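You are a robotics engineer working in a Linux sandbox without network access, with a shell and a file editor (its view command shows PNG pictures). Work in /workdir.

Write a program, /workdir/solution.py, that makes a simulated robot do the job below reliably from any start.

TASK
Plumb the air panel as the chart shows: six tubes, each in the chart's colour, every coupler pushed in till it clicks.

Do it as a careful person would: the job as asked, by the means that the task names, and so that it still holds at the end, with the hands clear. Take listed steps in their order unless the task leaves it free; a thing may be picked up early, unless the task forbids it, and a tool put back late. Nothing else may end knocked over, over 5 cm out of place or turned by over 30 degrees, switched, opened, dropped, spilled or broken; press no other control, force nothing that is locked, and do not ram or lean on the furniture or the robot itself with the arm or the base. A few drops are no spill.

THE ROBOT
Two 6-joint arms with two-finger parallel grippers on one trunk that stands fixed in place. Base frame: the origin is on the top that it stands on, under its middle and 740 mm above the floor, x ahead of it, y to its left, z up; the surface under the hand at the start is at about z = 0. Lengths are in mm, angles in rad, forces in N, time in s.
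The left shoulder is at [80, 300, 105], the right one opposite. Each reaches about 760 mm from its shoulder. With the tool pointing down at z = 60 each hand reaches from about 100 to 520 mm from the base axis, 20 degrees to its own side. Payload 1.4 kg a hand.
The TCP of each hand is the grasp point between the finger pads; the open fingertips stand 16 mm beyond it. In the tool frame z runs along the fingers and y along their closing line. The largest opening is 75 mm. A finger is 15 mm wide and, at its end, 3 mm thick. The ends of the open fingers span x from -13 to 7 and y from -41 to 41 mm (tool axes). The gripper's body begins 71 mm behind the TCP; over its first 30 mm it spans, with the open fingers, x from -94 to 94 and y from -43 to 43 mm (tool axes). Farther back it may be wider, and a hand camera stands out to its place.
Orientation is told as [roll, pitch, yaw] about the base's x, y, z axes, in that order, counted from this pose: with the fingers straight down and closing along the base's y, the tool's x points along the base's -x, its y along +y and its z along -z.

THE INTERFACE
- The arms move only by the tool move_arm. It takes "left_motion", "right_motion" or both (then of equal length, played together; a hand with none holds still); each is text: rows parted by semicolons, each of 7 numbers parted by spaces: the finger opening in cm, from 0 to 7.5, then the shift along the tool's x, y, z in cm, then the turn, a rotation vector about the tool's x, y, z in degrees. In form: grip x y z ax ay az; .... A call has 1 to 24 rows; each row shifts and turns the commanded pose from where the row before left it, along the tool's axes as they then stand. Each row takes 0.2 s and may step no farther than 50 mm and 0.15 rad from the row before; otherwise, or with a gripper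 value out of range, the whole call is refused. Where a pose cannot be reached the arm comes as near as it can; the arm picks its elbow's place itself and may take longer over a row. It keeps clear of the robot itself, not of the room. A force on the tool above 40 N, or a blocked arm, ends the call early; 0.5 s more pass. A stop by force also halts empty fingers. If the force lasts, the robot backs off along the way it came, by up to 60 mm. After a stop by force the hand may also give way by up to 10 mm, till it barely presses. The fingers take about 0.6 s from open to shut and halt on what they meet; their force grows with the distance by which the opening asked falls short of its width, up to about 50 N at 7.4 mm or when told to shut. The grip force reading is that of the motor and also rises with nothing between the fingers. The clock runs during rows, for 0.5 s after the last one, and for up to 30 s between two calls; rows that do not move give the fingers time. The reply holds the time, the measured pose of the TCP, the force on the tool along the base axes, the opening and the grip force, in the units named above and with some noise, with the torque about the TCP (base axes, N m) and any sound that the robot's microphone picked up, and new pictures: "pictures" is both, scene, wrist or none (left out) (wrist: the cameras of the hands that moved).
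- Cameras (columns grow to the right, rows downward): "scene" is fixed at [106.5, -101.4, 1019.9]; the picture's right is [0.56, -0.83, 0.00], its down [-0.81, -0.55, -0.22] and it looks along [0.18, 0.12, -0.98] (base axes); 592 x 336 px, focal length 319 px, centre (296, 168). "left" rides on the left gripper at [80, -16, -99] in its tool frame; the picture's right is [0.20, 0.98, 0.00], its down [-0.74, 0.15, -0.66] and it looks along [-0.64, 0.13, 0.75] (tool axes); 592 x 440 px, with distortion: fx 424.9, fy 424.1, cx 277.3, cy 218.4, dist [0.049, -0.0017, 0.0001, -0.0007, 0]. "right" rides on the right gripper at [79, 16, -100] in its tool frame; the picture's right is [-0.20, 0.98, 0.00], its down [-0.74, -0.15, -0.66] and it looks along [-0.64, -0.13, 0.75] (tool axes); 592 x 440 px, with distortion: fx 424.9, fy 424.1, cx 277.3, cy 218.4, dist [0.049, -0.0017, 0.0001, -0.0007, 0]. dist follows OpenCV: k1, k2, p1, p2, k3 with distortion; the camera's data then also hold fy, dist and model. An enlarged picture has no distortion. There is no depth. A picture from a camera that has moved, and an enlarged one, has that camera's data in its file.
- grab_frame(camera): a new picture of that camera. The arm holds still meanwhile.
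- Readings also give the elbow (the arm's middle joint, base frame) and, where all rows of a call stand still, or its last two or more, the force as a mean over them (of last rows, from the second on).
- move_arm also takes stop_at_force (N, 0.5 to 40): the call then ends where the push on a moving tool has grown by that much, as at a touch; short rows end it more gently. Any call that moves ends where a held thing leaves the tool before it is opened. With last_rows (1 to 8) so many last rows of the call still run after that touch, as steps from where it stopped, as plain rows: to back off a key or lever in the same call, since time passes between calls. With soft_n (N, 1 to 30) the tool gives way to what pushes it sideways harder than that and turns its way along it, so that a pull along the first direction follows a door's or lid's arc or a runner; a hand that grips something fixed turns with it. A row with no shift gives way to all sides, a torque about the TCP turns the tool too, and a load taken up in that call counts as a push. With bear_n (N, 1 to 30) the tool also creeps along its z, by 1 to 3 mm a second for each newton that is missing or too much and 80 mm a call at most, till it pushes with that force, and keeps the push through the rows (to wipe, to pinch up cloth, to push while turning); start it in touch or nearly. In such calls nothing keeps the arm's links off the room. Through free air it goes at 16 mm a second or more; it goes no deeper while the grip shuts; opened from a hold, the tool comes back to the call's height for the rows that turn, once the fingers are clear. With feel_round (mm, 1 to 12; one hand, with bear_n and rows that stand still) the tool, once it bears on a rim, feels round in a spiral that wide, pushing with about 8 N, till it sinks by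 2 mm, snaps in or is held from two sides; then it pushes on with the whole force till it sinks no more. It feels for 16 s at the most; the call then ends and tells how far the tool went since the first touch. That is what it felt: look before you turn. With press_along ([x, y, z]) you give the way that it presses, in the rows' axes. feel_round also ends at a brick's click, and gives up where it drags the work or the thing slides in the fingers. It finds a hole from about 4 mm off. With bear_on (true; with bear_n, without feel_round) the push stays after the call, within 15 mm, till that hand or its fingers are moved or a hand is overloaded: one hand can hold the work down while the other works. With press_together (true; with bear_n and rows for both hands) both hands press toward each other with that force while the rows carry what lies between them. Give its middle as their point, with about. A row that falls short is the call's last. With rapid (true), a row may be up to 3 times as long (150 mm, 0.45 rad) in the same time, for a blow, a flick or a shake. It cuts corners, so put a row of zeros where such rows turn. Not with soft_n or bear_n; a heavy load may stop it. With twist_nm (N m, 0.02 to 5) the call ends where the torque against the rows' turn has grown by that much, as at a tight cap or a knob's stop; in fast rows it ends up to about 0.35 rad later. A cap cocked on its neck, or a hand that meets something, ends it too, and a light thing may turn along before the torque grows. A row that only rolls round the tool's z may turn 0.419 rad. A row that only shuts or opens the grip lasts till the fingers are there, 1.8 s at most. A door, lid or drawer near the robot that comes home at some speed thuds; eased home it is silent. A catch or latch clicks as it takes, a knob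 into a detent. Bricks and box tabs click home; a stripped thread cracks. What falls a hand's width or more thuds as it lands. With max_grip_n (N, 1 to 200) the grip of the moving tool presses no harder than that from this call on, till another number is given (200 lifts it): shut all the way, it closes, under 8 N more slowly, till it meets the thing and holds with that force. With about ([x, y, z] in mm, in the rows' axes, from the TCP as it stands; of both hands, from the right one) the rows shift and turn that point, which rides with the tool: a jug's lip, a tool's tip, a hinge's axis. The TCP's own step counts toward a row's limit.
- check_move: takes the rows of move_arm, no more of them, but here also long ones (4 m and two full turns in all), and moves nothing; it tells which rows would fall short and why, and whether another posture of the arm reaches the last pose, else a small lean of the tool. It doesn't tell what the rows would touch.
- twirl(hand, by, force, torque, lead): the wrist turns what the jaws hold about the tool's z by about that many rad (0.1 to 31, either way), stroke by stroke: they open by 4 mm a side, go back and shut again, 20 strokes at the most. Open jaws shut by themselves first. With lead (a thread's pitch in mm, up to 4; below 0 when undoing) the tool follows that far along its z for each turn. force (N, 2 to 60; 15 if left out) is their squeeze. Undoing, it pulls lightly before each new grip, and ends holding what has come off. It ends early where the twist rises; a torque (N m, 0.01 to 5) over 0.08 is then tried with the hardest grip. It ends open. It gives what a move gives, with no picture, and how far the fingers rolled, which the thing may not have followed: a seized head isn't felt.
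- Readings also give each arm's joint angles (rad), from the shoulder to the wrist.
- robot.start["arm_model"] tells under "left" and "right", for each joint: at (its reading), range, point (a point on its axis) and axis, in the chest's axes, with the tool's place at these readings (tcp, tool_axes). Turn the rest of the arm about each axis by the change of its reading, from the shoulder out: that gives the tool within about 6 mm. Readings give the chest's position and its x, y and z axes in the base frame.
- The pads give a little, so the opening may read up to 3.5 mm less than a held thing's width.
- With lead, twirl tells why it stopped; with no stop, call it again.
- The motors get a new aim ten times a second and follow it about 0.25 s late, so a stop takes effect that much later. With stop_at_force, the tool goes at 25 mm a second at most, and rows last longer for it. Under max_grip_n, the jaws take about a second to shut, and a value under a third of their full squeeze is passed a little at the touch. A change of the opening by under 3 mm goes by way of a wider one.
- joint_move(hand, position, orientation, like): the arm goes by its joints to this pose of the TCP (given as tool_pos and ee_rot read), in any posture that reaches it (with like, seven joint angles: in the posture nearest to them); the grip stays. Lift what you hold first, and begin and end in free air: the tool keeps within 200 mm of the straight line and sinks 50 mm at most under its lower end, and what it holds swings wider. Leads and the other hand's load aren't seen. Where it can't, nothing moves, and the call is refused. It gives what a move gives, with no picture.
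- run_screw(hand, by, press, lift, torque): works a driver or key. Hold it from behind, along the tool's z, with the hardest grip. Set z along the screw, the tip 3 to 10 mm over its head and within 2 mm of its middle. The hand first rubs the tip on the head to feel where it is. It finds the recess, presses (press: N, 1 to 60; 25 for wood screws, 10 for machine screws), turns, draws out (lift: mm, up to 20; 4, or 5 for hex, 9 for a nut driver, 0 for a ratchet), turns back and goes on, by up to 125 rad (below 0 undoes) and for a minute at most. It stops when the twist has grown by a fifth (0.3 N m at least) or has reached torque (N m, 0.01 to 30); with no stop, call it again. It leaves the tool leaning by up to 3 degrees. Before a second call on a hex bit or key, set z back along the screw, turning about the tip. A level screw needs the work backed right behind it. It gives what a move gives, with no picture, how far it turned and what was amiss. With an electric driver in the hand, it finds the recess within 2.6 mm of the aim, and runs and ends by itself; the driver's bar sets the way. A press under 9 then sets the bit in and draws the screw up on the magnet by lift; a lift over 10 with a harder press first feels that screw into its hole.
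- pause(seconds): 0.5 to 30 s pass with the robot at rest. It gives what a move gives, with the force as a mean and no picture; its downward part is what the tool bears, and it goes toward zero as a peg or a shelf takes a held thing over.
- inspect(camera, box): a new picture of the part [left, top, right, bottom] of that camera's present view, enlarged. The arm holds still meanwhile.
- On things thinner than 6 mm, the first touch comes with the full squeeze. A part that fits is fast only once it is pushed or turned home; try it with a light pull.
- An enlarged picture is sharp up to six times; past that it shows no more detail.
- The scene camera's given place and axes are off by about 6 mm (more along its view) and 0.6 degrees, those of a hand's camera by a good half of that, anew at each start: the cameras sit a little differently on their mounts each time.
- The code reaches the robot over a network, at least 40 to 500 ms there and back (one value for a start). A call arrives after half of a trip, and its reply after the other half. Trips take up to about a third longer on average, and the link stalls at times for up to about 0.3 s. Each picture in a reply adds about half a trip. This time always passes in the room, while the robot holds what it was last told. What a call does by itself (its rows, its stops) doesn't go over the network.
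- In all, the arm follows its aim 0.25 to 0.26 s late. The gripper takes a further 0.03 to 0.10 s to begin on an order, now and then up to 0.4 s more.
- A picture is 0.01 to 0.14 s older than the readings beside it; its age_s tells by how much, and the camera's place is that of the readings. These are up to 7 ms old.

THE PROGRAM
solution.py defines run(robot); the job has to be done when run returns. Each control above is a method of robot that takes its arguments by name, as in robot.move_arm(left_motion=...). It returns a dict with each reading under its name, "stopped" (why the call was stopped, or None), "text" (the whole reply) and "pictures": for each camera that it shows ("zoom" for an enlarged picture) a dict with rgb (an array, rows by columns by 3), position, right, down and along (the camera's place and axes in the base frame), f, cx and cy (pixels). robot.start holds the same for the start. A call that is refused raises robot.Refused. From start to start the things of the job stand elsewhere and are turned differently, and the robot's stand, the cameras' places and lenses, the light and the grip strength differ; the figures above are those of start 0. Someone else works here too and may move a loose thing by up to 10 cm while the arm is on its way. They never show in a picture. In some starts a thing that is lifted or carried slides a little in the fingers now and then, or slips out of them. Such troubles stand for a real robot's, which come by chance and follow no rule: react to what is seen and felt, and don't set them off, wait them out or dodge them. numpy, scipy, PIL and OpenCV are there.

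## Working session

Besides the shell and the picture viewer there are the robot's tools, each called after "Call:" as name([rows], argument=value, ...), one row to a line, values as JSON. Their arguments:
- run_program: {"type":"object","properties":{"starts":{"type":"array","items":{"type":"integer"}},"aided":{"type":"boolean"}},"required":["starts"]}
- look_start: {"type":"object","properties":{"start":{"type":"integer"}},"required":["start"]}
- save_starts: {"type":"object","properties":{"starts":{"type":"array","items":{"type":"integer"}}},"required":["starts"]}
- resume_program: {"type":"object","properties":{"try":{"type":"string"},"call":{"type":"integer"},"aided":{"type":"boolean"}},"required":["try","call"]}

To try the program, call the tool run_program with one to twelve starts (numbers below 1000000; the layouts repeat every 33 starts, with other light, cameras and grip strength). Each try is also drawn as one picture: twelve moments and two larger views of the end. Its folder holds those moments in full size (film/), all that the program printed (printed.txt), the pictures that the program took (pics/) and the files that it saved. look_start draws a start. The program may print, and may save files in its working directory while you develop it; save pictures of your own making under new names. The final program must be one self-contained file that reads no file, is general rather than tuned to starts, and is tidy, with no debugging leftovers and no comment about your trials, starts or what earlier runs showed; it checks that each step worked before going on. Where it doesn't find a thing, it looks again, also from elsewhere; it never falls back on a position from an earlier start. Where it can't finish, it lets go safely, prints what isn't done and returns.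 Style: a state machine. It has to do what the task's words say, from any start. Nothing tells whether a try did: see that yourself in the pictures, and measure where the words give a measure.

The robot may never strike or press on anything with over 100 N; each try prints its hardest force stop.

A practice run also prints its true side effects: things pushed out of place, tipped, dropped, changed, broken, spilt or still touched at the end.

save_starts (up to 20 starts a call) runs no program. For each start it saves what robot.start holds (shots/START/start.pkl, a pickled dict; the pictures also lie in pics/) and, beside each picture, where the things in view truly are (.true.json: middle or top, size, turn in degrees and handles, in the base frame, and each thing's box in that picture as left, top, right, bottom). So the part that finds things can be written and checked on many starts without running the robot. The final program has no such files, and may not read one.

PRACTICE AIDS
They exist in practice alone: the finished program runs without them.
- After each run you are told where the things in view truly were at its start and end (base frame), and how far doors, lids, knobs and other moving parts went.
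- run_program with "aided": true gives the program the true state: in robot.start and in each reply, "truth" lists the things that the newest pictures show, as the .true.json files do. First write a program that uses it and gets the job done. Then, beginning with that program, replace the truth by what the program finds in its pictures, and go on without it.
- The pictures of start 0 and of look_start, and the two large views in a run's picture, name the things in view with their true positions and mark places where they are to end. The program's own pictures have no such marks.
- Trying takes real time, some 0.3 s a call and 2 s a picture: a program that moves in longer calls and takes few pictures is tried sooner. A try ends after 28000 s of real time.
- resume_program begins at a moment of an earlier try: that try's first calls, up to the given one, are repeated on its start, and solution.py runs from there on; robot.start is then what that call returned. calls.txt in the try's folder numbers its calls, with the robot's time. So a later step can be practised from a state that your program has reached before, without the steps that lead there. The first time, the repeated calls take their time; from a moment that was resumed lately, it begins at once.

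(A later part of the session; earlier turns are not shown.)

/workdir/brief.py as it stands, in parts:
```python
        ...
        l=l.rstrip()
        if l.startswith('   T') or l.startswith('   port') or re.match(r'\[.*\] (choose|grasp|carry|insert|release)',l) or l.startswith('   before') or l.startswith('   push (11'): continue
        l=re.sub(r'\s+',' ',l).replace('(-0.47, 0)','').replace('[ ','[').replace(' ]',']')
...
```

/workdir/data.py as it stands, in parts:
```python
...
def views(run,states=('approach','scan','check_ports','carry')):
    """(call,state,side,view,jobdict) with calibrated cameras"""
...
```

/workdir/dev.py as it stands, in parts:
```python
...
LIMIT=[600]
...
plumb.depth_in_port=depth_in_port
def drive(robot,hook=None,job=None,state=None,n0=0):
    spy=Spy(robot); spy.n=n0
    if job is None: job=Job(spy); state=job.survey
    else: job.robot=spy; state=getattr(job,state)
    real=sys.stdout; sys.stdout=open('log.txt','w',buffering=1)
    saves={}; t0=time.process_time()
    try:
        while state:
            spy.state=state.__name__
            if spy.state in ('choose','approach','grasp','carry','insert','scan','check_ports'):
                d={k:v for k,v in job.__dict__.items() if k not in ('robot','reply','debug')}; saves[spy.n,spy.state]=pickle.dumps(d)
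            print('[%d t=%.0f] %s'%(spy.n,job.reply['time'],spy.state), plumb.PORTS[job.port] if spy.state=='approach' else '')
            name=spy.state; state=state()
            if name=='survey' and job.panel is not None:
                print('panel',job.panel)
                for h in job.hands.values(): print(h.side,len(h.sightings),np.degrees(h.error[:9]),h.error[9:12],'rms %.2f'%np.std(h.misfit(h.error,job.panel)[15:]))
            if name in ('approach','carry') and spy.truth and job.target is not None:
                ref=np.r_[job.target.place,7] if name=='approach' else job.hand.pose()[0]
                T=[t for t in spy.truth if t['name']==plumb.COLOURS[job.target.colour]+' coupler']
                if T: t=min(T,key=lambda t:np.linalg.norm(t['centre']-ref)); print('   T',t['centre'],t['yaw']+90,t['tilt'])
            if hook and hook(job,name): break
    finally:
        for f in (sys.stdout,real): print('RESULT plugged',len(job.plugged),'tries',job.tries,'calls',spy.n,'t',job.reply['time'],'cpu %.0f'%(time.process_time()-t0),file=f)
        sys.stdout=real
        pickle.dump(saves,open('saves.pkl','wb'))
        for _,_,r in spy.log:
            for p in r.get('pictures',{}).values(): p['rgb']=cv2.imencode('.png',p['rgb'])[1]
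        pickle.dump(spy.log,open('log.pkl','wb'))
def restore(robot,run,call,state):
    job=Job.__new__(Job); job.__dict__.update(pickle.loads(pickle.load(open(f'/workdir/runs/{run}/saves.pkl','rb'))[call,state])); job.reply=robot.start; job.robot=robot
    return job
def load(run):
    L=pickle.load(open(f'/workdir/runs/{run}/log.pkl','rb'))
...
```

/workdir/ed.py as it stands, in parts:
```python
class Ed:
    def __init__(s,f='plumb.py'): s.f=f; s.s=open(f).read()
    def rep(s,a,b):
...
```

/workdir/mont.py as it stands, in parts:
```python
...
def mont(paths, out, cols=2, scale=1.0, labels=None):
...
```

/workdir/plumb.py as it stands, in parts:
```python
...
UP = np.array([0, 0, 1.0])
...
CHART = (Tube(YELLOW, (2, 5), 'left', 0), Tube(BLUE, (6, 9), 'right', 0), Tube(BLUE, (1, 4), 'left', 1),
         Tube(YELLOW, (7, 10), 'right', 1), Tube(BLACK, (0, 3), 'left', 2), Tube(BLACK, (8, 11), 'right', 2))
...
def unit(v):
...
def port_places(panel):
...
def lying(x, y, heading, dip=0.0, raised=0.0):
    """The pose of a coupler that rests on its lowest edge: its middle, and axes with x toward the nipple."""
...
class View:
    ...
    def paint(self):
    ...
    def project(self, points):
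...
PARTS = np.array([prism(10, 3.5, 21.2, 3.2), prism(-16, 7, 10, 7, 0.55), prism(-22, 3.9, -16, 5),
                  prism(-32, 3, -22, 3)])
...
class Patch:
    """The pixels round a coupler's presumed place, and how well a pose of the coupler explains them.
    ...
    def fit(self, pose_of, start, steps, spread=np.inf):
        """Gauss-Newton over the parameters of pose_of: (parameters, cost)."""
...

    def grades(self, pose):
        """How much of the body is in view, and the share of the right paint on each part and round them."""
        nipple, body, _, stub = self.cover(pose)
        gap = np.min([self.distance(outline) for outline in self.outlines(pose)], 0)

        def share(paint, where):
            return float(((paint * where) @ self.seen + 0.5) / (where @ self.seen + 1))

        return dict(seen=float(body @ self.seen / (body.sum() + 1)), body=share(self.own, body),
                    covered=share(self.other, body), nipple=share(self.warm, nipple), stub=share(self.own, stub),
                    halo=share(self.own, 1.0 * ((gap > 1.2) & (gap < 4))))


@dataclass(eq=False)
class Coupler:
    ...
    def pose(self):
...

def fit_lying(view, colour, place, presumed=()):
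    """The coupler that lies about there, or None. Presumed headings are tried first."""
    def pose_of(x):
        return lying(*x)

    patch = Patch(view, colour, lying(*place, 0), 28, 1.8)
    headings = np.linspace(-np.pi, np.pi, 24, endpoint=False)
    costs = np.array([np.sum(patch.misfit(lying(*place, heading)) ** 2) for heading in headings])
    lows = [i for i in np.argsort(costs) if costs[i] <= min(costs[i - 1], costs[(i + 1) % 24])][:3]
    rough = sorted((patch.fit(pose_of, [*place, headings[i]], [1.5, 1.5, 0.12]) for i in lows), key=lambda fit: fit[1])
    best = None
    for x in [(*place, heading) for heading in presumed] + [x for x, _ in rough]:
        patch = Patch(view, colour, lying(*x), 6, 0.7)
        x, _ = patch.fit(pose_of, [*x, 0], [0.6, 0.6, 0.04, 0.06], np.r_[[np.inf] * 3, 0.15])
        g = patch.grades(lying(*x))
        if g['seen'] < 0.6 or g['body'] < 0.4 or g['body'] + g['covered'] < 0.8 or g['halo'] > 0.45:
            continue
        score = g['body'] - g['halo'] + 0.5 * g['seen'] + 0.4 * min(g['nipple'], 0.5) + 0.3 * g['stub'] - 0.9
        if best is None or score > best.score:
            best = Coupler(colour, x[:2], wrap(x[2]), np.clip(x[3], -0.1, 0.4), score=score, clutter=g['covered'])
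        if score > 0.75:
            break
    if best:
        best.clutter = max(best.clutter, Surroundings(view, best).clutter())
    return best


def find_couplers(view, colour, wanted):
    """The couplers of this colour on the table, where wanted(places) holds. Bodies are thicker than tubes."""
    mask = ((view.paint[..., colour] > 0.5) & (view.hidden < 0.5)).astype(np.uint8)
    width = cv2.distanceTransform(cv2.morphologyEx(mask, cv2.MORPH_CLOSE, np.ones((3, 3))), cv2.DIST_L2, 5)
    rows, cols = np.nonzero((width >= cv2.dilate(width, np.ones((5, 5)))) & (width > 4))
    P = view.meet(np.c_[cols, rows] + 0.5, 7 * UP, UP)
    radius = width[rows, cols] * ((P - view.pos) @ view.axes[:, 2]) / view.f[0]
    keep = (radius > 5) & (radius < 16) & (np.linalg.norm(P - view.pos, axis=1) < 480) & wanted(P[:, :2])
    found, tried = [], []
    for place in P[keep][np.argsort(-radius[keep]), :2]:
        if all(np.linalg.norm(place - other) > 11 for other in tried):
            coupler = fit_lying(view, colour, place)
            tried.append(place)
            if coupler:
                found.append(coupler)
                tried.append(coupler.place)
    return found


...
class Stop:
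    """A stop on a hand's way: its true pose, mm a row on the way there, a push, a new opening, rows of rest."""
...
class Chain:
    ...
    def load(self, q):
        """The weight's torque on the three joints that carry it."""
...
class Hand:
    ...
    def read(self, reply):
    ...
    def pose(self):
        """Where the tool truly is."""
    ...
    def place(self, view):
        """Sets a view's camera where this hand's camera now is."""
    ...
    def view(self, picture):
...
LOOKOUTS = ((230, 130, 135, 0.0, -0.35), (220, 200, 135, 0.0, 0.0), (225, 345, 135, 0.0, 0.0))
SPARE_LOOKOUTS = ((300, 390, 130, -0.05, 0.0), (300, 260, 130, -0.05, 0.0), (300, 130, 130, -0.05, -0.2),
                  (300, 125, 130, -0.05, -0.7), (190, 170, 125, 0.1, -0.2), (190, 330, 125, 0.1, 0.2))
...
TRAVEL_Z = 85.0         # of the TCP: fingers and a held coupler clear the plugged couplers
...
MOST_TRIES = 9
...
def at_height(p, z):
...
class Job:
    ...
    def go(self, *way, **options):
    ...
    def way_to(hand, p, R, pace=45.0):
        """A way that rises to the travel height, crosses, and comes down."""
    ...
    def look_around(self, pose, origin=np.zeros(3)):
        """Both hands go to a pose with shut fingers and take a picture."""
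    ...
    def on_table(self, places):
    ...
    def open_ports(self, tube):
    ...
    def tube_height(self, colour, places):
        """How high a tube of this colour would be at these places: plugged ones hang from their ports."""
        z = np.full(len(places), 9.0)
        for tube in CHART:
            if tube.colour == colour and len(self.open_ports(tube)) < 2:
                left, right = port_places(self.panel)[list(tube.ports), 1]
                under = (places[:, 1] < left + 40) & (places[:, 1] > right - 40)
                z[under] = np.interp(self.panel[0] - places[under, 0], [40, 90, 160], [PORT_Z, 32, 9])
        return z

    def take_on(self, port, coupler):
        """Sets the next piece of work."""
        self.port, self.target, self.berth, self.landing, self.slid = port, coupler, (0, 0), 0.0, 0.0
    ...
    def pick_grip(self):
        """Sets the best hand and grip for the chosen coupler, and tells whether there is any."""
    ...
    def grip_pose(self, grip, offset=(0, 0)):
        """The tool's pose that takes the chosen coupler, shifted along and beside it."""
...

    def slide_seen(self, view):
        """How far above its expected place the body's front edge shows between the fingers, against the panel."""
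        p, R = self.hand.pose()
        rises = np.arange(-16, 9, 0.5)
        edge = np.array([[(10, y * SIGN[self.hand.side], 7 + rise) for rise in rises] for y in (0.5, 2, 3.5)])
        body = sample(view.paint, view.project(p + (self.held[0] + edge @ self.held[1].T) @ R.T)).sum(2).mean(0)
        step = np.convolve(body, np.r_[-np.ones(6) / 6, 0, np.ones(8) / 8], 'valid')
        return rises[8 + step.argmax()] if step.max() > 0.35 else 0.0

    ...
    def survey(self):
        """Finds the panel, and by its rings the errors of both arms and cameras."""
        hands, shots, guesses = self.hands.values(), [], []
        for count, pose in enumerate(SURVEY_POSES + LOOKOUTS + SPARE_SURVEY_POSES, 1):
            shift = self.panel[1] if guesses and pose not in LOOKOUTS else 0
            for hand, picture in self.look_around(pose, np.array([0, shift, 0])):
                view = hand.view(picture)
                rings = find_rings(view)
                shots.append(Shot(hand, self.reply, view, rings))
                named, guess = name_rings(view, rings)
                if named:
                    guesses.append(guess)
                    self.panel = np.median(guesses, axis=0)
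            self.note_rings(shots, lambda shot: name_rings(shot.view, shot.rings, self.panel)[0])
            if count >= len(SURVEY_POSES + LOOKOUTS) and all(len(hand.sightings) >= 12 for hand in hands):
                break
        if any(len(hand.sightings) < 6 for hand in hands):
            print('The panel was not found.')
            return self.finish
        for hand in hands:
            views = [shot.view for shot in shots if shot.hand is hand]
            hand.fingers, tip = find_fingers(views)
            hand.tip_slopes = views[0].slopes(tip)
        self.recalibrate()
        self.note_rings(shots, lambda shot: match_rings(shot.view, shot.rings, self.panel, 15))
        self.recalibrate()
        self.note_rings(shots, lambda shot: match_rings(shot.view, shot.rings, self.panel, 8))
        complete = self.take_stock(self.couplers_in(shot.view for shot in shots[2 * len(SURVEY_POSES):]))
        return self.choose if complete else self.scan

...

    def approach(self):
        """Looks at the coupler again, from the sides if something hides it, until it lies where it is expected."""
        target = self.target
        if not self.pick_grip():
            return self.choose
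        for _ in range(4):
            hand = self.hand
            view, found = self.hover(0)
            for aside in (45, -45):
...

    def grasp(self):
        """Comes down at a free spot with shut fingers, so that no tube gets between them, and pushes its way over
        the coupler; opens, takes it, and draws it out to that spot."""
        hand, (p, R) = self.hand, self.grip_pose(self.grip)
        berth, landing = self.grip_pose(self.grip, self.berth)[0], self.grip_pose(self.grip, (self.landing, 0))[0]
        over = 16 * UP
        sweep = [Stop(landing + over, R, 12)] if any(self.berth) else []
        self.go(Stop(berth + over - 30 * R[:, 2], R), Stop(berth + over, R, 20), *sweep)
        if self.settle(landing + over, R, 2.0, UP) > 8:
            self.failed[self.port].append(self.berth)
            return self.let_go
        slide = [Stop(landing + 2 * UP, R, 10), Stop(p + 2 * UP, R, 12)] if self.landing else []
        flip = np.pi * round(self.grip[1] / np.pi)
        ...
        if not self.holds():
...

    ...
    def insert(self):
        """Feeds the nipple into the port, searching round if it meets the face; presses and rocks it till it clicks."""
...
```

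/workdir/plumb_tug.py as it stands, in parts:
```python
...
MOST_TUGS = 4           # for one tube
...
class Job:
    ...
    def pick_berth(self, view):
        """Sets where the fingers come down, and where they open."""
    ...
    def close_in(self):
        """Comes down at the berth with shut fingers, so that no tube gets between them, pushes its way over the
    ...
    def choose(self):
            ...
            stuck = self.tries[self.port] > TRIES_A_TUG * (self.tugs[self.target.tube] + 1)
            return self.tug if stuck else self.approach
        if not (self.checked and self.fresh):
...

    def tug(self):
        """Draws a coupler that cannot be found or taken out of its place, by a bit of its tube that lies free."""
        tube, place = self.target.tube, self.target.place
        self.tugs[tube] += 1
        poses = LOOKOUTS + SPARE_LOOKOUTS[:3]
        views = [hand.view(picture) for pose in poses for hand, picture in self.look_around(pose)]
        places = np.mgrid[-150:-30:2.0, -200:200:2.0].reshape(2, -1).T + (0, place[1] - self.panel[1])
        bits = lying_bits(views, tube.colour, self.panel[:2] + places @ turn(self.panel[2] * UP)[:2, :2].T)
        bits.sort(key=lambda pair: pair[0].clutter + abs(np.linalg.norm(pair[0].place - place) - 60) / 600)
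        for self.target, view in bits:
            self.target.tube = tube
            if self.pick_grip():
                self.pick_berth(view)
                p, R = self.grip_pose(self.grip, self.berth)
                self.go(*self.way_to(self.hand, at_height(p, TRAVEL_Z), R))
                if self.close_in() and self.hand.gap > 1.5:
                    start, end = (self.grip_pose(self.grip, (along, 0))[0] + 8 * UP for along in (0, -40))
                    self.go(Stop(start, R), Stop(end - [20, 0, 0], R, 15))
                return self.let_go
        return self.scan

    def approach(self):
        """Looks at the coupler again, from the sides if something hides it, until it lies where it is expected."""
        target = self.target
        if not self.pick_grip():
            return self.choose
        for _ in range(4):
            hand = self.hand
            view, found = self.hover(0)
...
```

```bash
cd /workdir && python3 - <<'E'
s=open('plumb.py').read()
old=s[s.index("    best = None\n    for x in [(*place, heading)"):s.index("        if best is None or score > best.score:")]
new='''    starts = [(*place, heading) for heading in presumed] + [x for x, _ in rough]
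    starts.append(rough[0][0] + np.r_[-4 * np.cos(rough[0][0][2]), -4 * np.sin(rough[0][0][2]), np.pi])
    best = None
    for x in starts:
        patch = Patch(view, colour, lying(*x), 6, 0.7)
        x, _ = patch.fit(pose_of, [*x, 0], [0.6, 0.6, 0.04, 0.06], np.r_[[np.inf] * 3, 0.15])
        g = patch.grades(lying(*x))
        if g['seen'] < 0.6 or g['body'] < 0.4 or g['body'] + g['covered'] < 0.8 or g['halo'] > 0.45:
            continue
        score = g['body'] - g['halo'] + 0.5 * g['seen'] + 0.4 * min(g['nipple'], 0.5) + 0.3 * g['stub'] - 0.9
        score -= 0.22 * (np.cos(x[2]) < -0.3)       # few couplers point away from the panel
'''
s=s.replace(old,new); open('plumb.py','w').write(s)
E
timeout 570 python3 evalflip.py flip1.pkl; python3 - <<'E'
import pickle
for r in pickle.load(open('/workdir/flip1.pkl','rb')):
    if r[-1] and abs(r[-1][1])>120: print(r[:5],[round(float(x),2) for x in r[5:9]],round(r[-1][2]))
E
```

```text
blue matched 299 unmatched 1 flips 1 flips>.7 0 off>15 3 true backward 0 of them flipped 0 good score [0.72 0.87 0.91]
yellow matched 763 unmatched 3 flips 10 flips>.7 3 off>15 9 true backward 0 of them flipped 0 good score [0.72 0.94 0.96]
black matched 735 unmatched 588 flips 9 flips>.7 0 off>15 18 true backward 0 of them flipped 0 good score [0.7  0.9  0.94]
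168.09438157081604
('025_start132', 9, 'approach', 'right', 2) [291.84, -194.72, -165.22, 0.34] 8
('025_start162', 138, 'scan', 'left', 2) [298.3, 97.85, -88.36, 0.53] 31
('025_start162', 210, 'approach', 'left', 2) [322.42, 242.61, -102.37, 0.38] 63
('027_start134', 171, 'approach', 'left', 2) [336.12, 313.77, -148.71, 0.29] 67
('027_start138', 111, 'scan', 'right', 1) [306.83, -170.07, 153.09, 0.68] -34
('027_start138', 112, 'scan', 'right', 1) [307.48, -171.68, 158.28, 0.53] -34
('027_start138', 121, 'scan', 'right', 1) [306.9, -170.83, 154.3, 0.69] -33
('027_start138', 122, 'scan', 'right', 1) [307.31, -171.99, 159.08, 0.58] -33
('027_start138', 125, 'approach', 'right', 1) [308.65, -170.67, 150.71, 0.77] -33
('027_start142', 26, 'scan', 'left', 2) [324.54, 307.53, 152.07, 0.27] -15
('027_start143', 112, 'approach', 'left', 2) [360.06, 277.05, -122.18, 0.39] 57
('029_start231', 77, 'scan', 'left', 2) [329.34, 318.53, 146.73, 0.3] -18
('029_start233', 129, 'approach', 'left', 2) [333.34, 313.09, -150.54, 0.29] 67
('029_start235', 9, 'scan', 'left', 1) [307.44, 71.83, -169.63, 0.56] 28
('029_start235', 15, 'scan', 'left', 1) [308.9, 75.07, -176.25, 0.59] 28
('029_start235', 51, 'scan', 'right', 1) [386.27, -163.76, -167.77, 0.7] 17
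('029_start235', 64, 'approach', 'left', 0) [335.57, 156.04, -145.08, 0.34] -3
('029_start235', 87, 'scan', 'right', 1) [386.16, -163.07, -167.56, 0.71] 17
('029_start238', 62, 'approach', 'right', 1) [365.19, -281.2, 148.72, 0.65] -19
('029_start238', 163, 'approach', 'left', 2) [327.05, 261.57, -117.79, 0.29] 71
```

```bash
cd /workdir && cat > a_.py <<'E'
import sys,data,plumb,numpy as np,cv2
from plumb import *
from mont import mont
ims=[];lab=[]
for run,call,side,x in (('029_start235',51,'right',(386.27,-163.76,-167.77)),('029_start238',62,'right',(365.19,-281.2,148.72)),('027_start138',125,'right',(308.65,-170.67,150.71)),('029_start235',15,'left',(308.9,75.07,-176.25))):
    v=[v for n,s,sd,v,d,t in data.views(run,('scan','approach')) if n==call and sd==side][0]
    for flip in (0,1):
        h=np.radians(x[2])+np.pi*flip; x0=[x[0]+4*flip*np.cos(h),x[1]+4*flip*np.sin(h),h]
        patch=Patch(v,1,lying(*x0),6,0.7); y,c=patch.fit(lambda x:lying(*x),[*x0,0],[0.6,0.6,0.04,0.06],np.r_[[np.inf]*3,0.15])
        print(run,call,flip,y.round(2),round(c),{k:round(a,2) for k,a in patch.grades(lying(*y)).items()})
    m,A=lying(*y); uv=v.project(m[None])[0].astype(int); S=4
    for src in (v.rgb[...,::-1],(v.paint[...,1]*255).astype(np.uint8)[...,None].repeat(3,2)):
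        im=cv2.resize(cv2.getRectSubPix(np.ascontiguousarray(src),(100,100),(float(uv[0]),float(uv[1]))),None,fx=S,fy=S)
        for part in PARTS: cv2.polylines(im,[cv2.convexHull(((v.project(part@A.T+m)-uv+49.5)*S).astype(np.int32))],True,(0,0,255),1)
        ims.append(im); lab.append(run[4:]+' %d'%call)
mont(ims,'v/a.png',4,1.0,lab)
E
python3 a_.py
```

```text
029_start235 51 0 [ 386.28 -163.75   -2.93   -0.33] 82 {'seen': 1.0, 'body': 0.9, 'covered': 0.02, 'nipple': 0.69, 'stub': 0.84, 'halo': 0.02}
029_start235 51 1 [ 389.77 -163.78    0.31    0.03] 88 {'seen': 1.0, 'body': 0.85, 'covered': 0.08, 'nipple': 0.84, 'stub': 0.25, 'halo': 0.07}
029_start238 62 0 [ 365.19 -281.23    2.6    -0.16] 8 {'seen': 0.64, 'body': 0.98, 'covered': 0.01, 'nipple': 0.5, 'stub': 0.86, 'halo': 0.0}
029_start238 62 1 [ 370.04 -285.35    5.91    0.04] 4 {'seen': 0.58, 'body': 0.98, 'covered': 0.01, 'nipple': 0.86, 'stub': 0.5, 'halo': 0.0}
027_start138 125 0 [ 308.09 -170.33    2.63   -0.28] 92 {'seen': 1.0, 'body': 0.92, 'covered': 0.04, 'nipple': 0.45, 'stub': 0.88, 'halo': 0.01}
027_start138 125 1 [ 312.94 -172.94    5.75    0.02] 79 {'seen': 1.0, 'body': 0.92, 'covered': 0.05, 'nipple': 0.86, 'stub': 0.18, 'halo': 0.05}
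029_start235 15 0 [308.42  74.98  -3.09  -0.39] 93 {'seen': 1.0, 'body': 0.76, 'covered': 0.13, 'nipple': 0.92, 'stub': 0.87, 'halo': 0.01}
029_start235 15 1 [311.54  76.11  -0.     0.39] 139 {'seen': 1.0, 'body': 0.74, 'covered': 0.12, 'nipple': 0.8, 'stub': 0.71, 'halo': 0.06}
```

View /workdir/v/a.png

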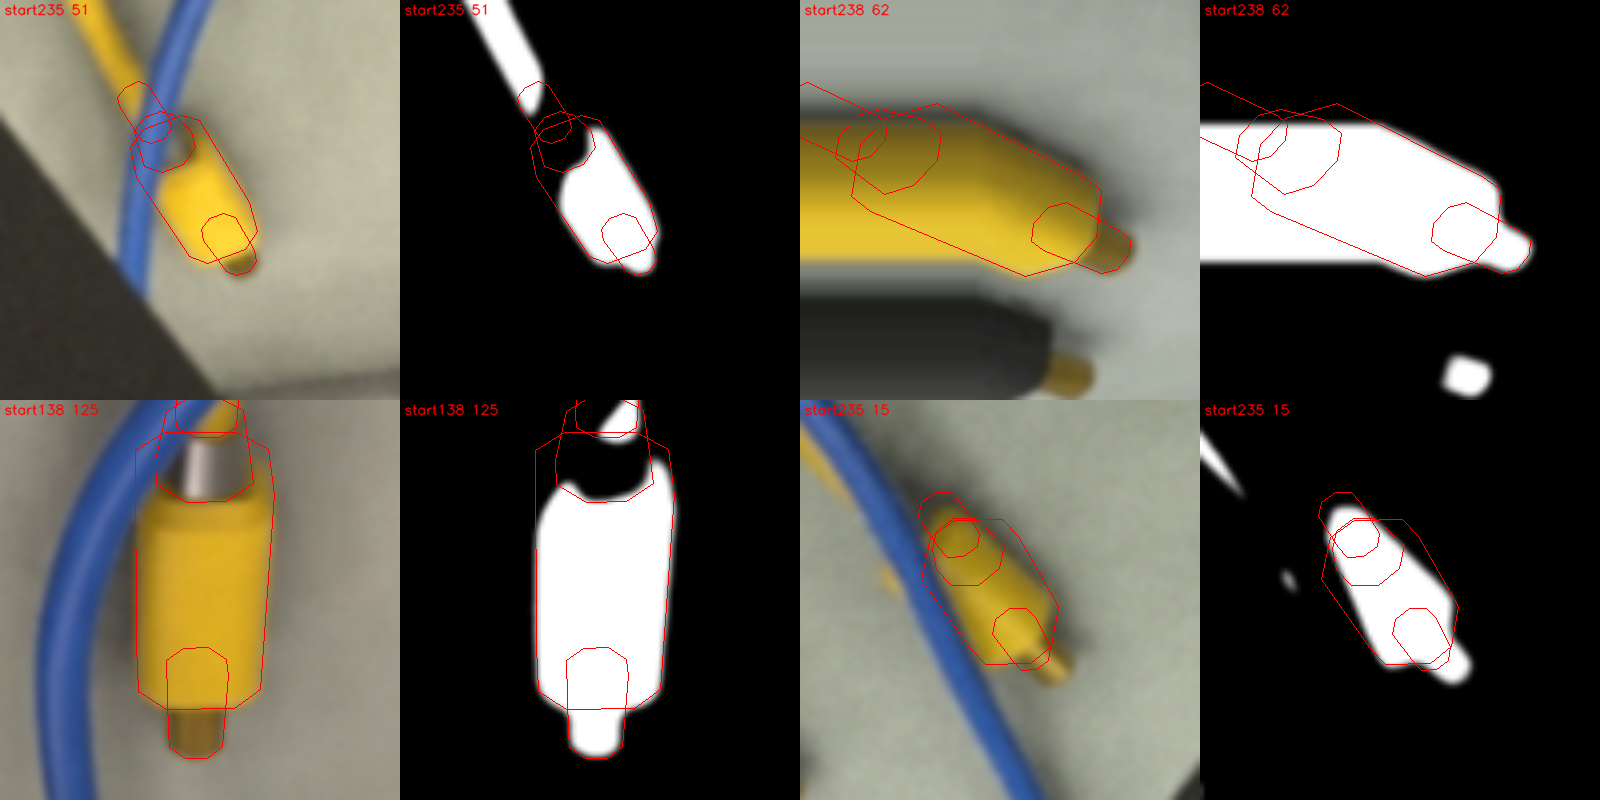

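```bash
cd /workdir && python3 - <<'E'
s=open('plumb.py').read()
s=s.replace('''                    covered=share(self.other, body), nipple=share(self.warm, nipple), stub=share(self.own, stub),
                    halo=share(self.own, 1.0 * ((gap > 1.2) & (gap < 4))))''','''                    covered=share(self.other, body), nipple=share(self.warm, nipple),
                    stub=share(self.own, stub) + 0.6 * share(self.other, stub),
                    halo=share(self.own, 1.0 * ((gap > 1.2) & (gap < 4))))''')
s=s.replace('''        score -= 0.22 * (np.cos(x[2]) < -0.3)       # few couplers point away from the panel
''','''        score -= 0.22 * (np.cos(x[2]) < -0.3) + 0.7 * max(-0.15 - x[3], 0)      # few point away from the panel, or up
''')
open('plumb.py','w').write(s)
E
timeout 570 python3 evalflip.py flip2.pkl; python3 - <<'E'
import pickle,numpy as np
for r in pickle.load(open('/workdir/flip2.pkl','rb')):
    if r[-1] and abs(r[-1][1])>120: print(r[:5],[round(float(x),2) for x in r[5:9]],round(r[-1][2]))
for f in ('flip0','flip2'):
    R=pickle.load(open(f'/workdir/{f}.pkl','rb'))
    G=np.array([r[8] for r in R if not r[-1] and (r[4]<2 or r[6]>60)]); O=np.array([r[8] for r in R if r[-1] and abs(r[-1][1])>15])
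    print(f,'ghosts',len(G),(G>.55).sum(),(G>.7).sum(),'off',len(O),(O>.55).sum(),(O>.7).sum())
E
```

```text
blue matched 299 unmatched 0 flips 1 flips>.7 0 off>15 3 true backward 0 of them flipped 0 good score [0.74 0.89 0.91]
yellow matched 763 unmatched 4 flips 1 flips>.7 0 off>15 6 true backward 0 of them flipped 0 good score [0.73 0.95 0.97]
black matched 735 unmatched 586 flips 8 flips>.7 0 off>15 18 true backward 0 of them flipped 0 good score [0.72 0.9  0.94]
157.72422051429749
('025_start132', 9, 'approach', 'right', 2) [291.84, -194.72, -165.22, 0.37] 8
('025_start162', 210, 'approach', 'left', 2) [322.42, 242.61, -102.37, 0.39] 63
('027_start134', 171, 'approach', 'left', 2) [336.12, 313.77, -148.71, 0.29] 67
('027_start142', 26, 'scan', 'left', 2) [324.54, 307.53, 152.07, 0.32] -15
('027_start143', 112, 'approach', 'left', 2) [360.06, 277.05, -122.18, 0.39] 57
('029_start231', 77, 'scan', 'left', 2) [329.34, 318.53, 146.73, 0.31] -18
('029_start233', 129, 'approach', 'left', 2) [333.34, 313.09, -150.54, 0.29] 67
('029_start235', 64, 'approach', 'left', 0) [335.57, 156.04, -145.08, 0.34] -3
('029_start238', 62, 'approach', 'right', 1) [365.19, -281.2, 148.72, 0.64] -19
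('029_start238', 163, 'approach', 'left', 2) [327.05, 261.57, -117.79, 0.29] 71
flip0 ghosts 24 6 3 off 73 37 18
flip2 ghosts 16 3 3 off 37 13 5
```

```bash
cd /workdir && cp plumb.py plumb_v7.py && python3 - <<'E'
v=open('plumb_v7.py').read(); s=open('plumb_tug.py').read()
def part(x,a,b): return x[x.index(a):x.index(b)]
for a,b in (('    def grades(','@dataclass(eq=False)'),('def fit_lying(','def find_couplers(')):
    s=s.replace(part(s,a,b),part(v,a,b))
s=s.replace(part(s,'    def tug(self):','    def approach(self):'),'''    def tug(self):
        """Draws a coupler that cannot be found or taken out of its place, by a bit of its tube that lies free."""
        coupler, tube = self.target, self.target.tube
        self.tugs[tube] += 1
        if self.tugs[tube] > MOST_TUGS:
            return self.choose
        views = [hand.view(picture) for pose in LOOKOUTS + SPARE_LOOKOUTS[:3] for hand, picture in self.look_around(pose)]
        places = coupler.place + np.mgrid[-130:130:2.0, -130:130:2.0].reshape(2, -1).T
        bits = lying_bits(views, tube.colour, places[self.on_table(places + [25, 0])])

        def cost(bit):
            along, beside = np.abs((bit.place - coupler.place) @ coupler.pose[1][:2, :2])
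            return bit.clutter + abs(along - 55) / 400 + beside / 200

        for self.target, view in sorted(bits, key=lambda pair: cost(pair[0]))[:8]:
            self.target.tube = tube
            if self.pick_grip():
                self.pick_berth(view)
                (p, R), berth = self.grip_pose(self.grip), self.grip_pose(self.grip, self.berth)[0]
                pull = 40 * unit(self.target.place - coupler.place)
                pull[0] += np.clip(self.panel[0] - 130 - coupler.place[0], -20, 20)
                self.go(*self.way_to(self.hand, at_height(berth, TRAVEL_Z), R))
                if self.close_in() and self.hand.gap > 1.5:
                    self.go(Stop(p + 8 * UP, R), Stop(p + np.r_[pull, 8], R, 15))
                return self.let_go
        return self.scan

''')
a=part(s,'    def approach(self):','    def grasp(self):')
s=s.replace(a,a.replace('return self.choose','return self.tug'))
open('plumb.py','w').write(s)
d=open('dev.py').read()
d=d.replace("    def slide_seen(","""    def close_in(s):
        r=super().close_in()
        if s.robot.state=='tug': print('   TUG',s.target.place.round(),round(np.degrees(s.target.heading)),round(s.target.clutter,2),s.grip,s.berth,r,s.hand.gap)
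        return r
    def slide_seen(""",1)
d=d.replace("'scan','check_ports'):\n                d=","'scan','check_ports','tug'):\n                d=")
d=d.replace("job.reply=robot.start; job.robot=robot\n","job.reply=robot.start; job.robot=robot\n    job.__dict__.setdefault('tugs',dict.fromkeys(plumb.CHART,0))\n")
d=d.replace("def drive(","""_bits=plumb.lying_bits
def lying_bits(*a):
    b=_bits(*a); print('   bits',[(*x.place.round().astype(int).tolist(),int(np.degrees(x.heading)),round(float(x.clutter),2)) for x,_ in b]); return b
plumb.lying_bits=lying_bits
def drive(""",1)
open('dev.py','w').write(d)
E
cat > solution.py <<'E'
import sys; sys.path.insert(0,'/workdir')
import dev,plumb,numpy as np
def run(robot):
    job=dev.restore(robot,'029_start235',187,'choose'); job.tries[7]=3
    dev.drive(robot,job=job,state='choose',n0=187)
E
python3 -c "
import pickle; print(sorted(pickle.load(open('runs/029_start235/saves.pkl','rb')))[-5:]); print(sorted(pickle.load(open('runs/027_start135/saves.pkl','rb')))[-24:])"; awk 'length>120' plumb.py
```

```text
[(182, 'approach'), (182, 'check_ports'), (182, 'choose'), (184, 'scan'), (187, 'choose')]
[(152, 'carry'), (154, 'scan'), (157, 'approach'), (157, 'choose'), (160, 'grasp'), (162, 'carry'), (163, 'insert'), (166, 'approach'), (166, 'choose'), (171, 'grasp'), (173, 'carry'), (174, 'insert'), (177, 'approach'), (177, 'choose'), (181, 'grasp'), (184, 'carry'), (185, 'insert'), (188, 'approach'), (188, 'choose'), (194, 'approach'), (194, 'check_ports'), (194, 'choose'), (196, 'scan'), (199, 'choose')]
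        views = [hand.view(picture) for pose in LOOKOUTS + SPARE_LOOKOUTS[:3] for hand, picture in self.look_around(pose)]
```

Call:
resume_program(try="029_start235", call=187, aided=true)

```text
start 235: the program ran to its end; ended at 387 s after 33 calls; force stops 0; side effects: none; picture: runs/030_start235/film.png
truly, at the start (base frame, mm): black air tube middle [285.0, 282.0, 4.0]; black coupler middle [379.0, 335.0, 7.0], turned -77.0 degrees; black coupler middle [395.0, 273.0, 7.0], turned -76.0 degrees; blue air tube middle [237.0, 194.0, 4.0]; blue coupler middle [345.0, 220.0, 7.0], turned -92.0 degrees; blue coupler middle [338.0, 157.0, 7.0], turned -95.0 degrees; yellow air tube middle [227.0, -11.0, 4.0]; yellow coupler middle [304.0, 67.0, 7.0], turned -62.0 degrees; yellow coupler middle [334.0, 11.0, 7.0], turned -62.0 degrees; blue air tube middle [295.0, 23.0, 11.0]; blue coupler middle [394.0, 67.0, 7.0], turned -86.0 degrees; blue coupler middle [399.0, 3.0, 7.0], turned -86.0 degrees; yellow air tube middle [288.0, -232.0, 4.0]; yellow coupler middle [379.0, -172.0, 7.0], turned -73.0 degrees; yellow coupler middle [397.0, -233.0, 7.0], turned -73.0 degrees; black air tube middle [213.0, -304.0, 4.0]
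truly, at the end (base frame, mm): black air tube middle [344.0, 195.0, 27.0]; black coupler middle [435.0, 300.0, 40.0], turned -90.0 degrees; black coupler middle [435.0, 90.0, 40.0], turned -90.0 degrees; blue air tube middle [338.0, 135.0, 24.0]; blue coupler middle [435.0, 220.0, 40.0], turned -90.0 degrees; blue coupler middle [435.0, 50.0, 40.0], turned -90.0 degrees; yellow air tube middle [337.0, 89.0, 21.0]; yellow coupler middle [433.0, 170.0, 40.0], turned -90.0 degrees; yellow coupler middle [435.0, 10.0, 40.0], turned -90.0 degrees; blue air tube middle [337.0, -113.0, 27.0]; blue coupler middle [435.0, -30.0, 40.0], turned -90.0 degrees; blue coupler middle [435.0, -190.0, 40.0], turned -90.0 degrees; yellow air tube middle [341.0, -169.0, 23.0]; yellow coupler middle [435.0, -70.0, 40.0], turned -89.0 degrees; yellow coupler middle [435.0, -240.0, 40.0], turned -90.0 degrees; black air tube middle [346.0, -202.0, 29.0]
RESULT plugged 12 tries [1. 1. 3. 1. 1. 1. 1. 5. 1. 1. 1. 1.] calls 220 t 387.2 cpu 5
```

```bash
cd /workdir && ALL=1 python3 brief.py 030_start235 | cut -c1-500; cat > solution.py <<'E'
import sys; sys.path.insert(0,'/workdir')
import dev,plumb,numpy as np
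dev.LIMIT[0]=900
def run(robot):
    job=dev.restore(robot,'027_start135',188,'choose')
    dev.drive(robot,job=job,state='choose',n0=188)
E
```

```text
===== 030_start235
[187 t=335] tug bits [(298, -192, 24, 0.04), (299, -260, -7, 0.01), (309, -261, 1, 0.0), (337, -176, 19, 0.11), (378, -163, 11, 0.12), (389, -159, 21, 0.02), (397, -156, 26, 0.0)]
[200 t=354] let_go
[201 t=356] scan stock lr378,-155/29
[204 t=362] 2B H380,-155/30(0.8,0.21) G(0,7,0) z0.8 g12.8 s0.0 P14:14,0,1 snap OK
[217 t=381] check_ports
[219 t=384] finish
[220 t=387] report
```

Call:
resume_program(try="027_start135", call=188, aided=true)

```text
start 135: the program ran to its end; ended at 485 s after 88 calls; force stops 1, the hardest at 40 N; side effects: none; picture: runs/031_start135/film.png
truly, at the start (base frame, mm): black air tube middle [302.0, 306.0, 4.0]; black coupler middle [408.0, 329.0, 7.0], turned -95.0 degrees; black coupler middle [403.0, 265.0, 7.0], turned -95.0 degrees; blue air tube middle [265.0, 168.0, 4.0]; blue coupler middle [374.0, 162.0, 7.0], turned -110.0 degrees; blue coupler middle [352.0, 102.0, 7.0], turned -110.0 degrees; yellow air tube middle [237.0, 35.0, 4.0]; yellow coupler middle [346.0, 44.0, 7.0], turned -103.0 degrees; yellow coupler middle [332.0, -19.0, 7.0], turned -103.0 degrees; blue air tube middle [279.0, -99.0, 4.0]; blue coupler middle [380.0, -59.0, 7.0], turned -85.0 degrees; blue coupler middle [386.0, -122.0, 7.0], turned -85.0 degrees; yellow air tube middle [223.0, -254.0, 4.0]; yellow coupler middle [330.0, -234.0, 7.0], turned -97.0 degrees; yellow coupler middle [323.0, -298.0, 7.0], turned -97.0 degrees; black air tube middle [286.0, -423.0, 4.0]
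truly, at the end (base frame, mm): black air tube middle [344.0, 144.0, 27.0]; black coupler middle [435.0, 250.0, 40.0], turned -90.0 degrees; black coupler middle [435.0, 40.0, 40.0], turned -90.0 degrees; blue air tube middle [338.0, 85.0, 21.0]; blue coupler middle [435.0, 170.0, 40.0], turned -90.0 degrees; blue coupler middle [433.0, 0.0, 40.0], turned -90.0 degrees; yellow air tube middle [337.0, 40.0, 24.0]; yellow coupler middle [435.0, 120.0, 40.0], turned -90.0 degrees; yellow coupler middle [435.0, -40.0, 40.0], turned -90.0 degrees; blue air tube middle [337.0, -156.0, 20.0]; blue coupler middle [435.0, -80.0, 40.0], turned -90.0 degrees; blue coupler middle [434.0, -240.0, 39.0], turned -91.0 degrees; yellow air tube middle [339.0, -205.0, 23.0]; yellow coupler middle [435.0, -120.0, 40.0], turned -90.0 degrees; yellow coupler middle [435.0, -290.0, 40.0], turned -90.0 degrees; black air tube middle [344.0, -264.0, 25.0]
RESULT plugged 12 tries [1. 4. 1. 1. 1. 1. 1. 1. 6. 1. 1. 1.] calls 276 t 484.7 cpu 16
```

```bash
cd /workdir && ALL=1 python3 brief.py 031_start135 | cut -c1-500
```

```text
===== 031_start135
[188 t=345] X H436,-304/-105(0.15,0.13)(-0.47,-0.4) none~ H432,-314/-150(0.15,0.03)(-0.47,-0.4)~
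[194 t=351] tug bits [(376, -408, 0, 0.0), (387, -408, 0, 0.0), (399, -408, 0, 0.0)]
[206 t=369] let_go
[207 t=372] scan stock ar432,-310/5(0.64,0.05)
[210 t=378] X none none~ H438,-300/-153(0.22,0.13)~
[216 t=385] tug bits [(371, -409, 1, 0.0), (381, -409, 2, 0.0), (391, -408, 0, 0.0)]
[227 t=403] let_go
[228 t=406] scan stock ar382,-263/29(0.73,0.04)
[231 t=412] X H384,-265/34(0.71,0.0)(-0.6,-0.4)dip17 G(-21,14,0) z0.3 g6.9
[238 t=420] let_go
[239 t=423] scan stock ar402,-263/15(0.70,0.00)
[242 t=429] X H402,-264/13(0.69,0.0)(-0.6,0)dip14
[244 t=431] tug bits [(281, -312, 30, 0.01), (285, -201, 69, 0.22), (288, -309, 23, 0.0)]
[257 t=450] let_go
[258 t=453] scan stock ar397,-257/12(0.73,0.00)
[261 t=458] X H397,-259/10(0.76,0.0)(-0.6,0)dip10 G(-21,-7,0) z1.9 g12.9 s0.0 P14:13,-1,1 snap OK
[273 t=478] check_ports
[275 t=482] finish
[276 t=485] report
```

```bash
cd /workdir && grep -n "TUG" runs/03[01]*/log.txt; grep -n ">>" runs/031*/log.txt runs/027_start135/log.txt | cut -c1-220; python3 - <<'E'
s=open('plumb.py').read()
s=s.replace('''        views = [hand.view(picture) for pose in LOOKOUTS + SPARE_LOOKOUTS[:3] for hand, picture in self.look_around(pose)]
''','''        poses = LOOKOUTS + SPARE_LOOKOUTS[:3]
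        views = [hand.view(picture) for pose in poses for hand, picture in self.look_around(pose)]
''')
old=s[s.index("        for tube in CHART:\n            if self.open_ports(tube) and self.tugs"):s.index("    def tug(self):")]
s=s.replace(old,'''        for tube in CHART:
            for port in self.open_ports(tube):
                if self.tries[port] < MOST_TRIES and self.tugs[tube] < MOST_TUGS:
                    middle = port_places(self.panel)[list(tube.ports), :2].mean(0)
                    self.take_on(port, Coupler(tube.colour, middle, 0.0, tube=tube))
                    return self.tug
        return self.finish

''')
open('plumb.py','w').write(s)
b=open('brief.py').read()
b=b.replace("l.startswith('   T') or","l.startswith('   T ') or l.startswith('   bits') or")
open('brief.py','w').write(b)
E
cp stress.py solution.py; python3 -c "import stress"
```

```text
runs/030_start235/log.txt:4:   TUG [ 389. -159.] 21 0.02 (-0.47, 0) (0, 7) True 4.6
runs/031_start135/log.txt:9:   TUG [ 399. -408.] 0 0.0 (-0.47, 0) (-7, 0) True 0.0
runs/031_start135/log.txt:21:   TUG [ 391. -408.] 0 0.0 (-0.47, 0) (0, 0) True 0.0
runs/031_start135/log.txt:40:   TUG [ 288. -309.] 24 0.0 (-0.47, 0) (0, -21) True 0.0
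runs/027_start135/log.txt:107:   >> call 90 stopped in row 6 (left hand): the force on the tool passed its limit at 40 N (the readings are from after the stop); the commanded pose is now the measured one
```

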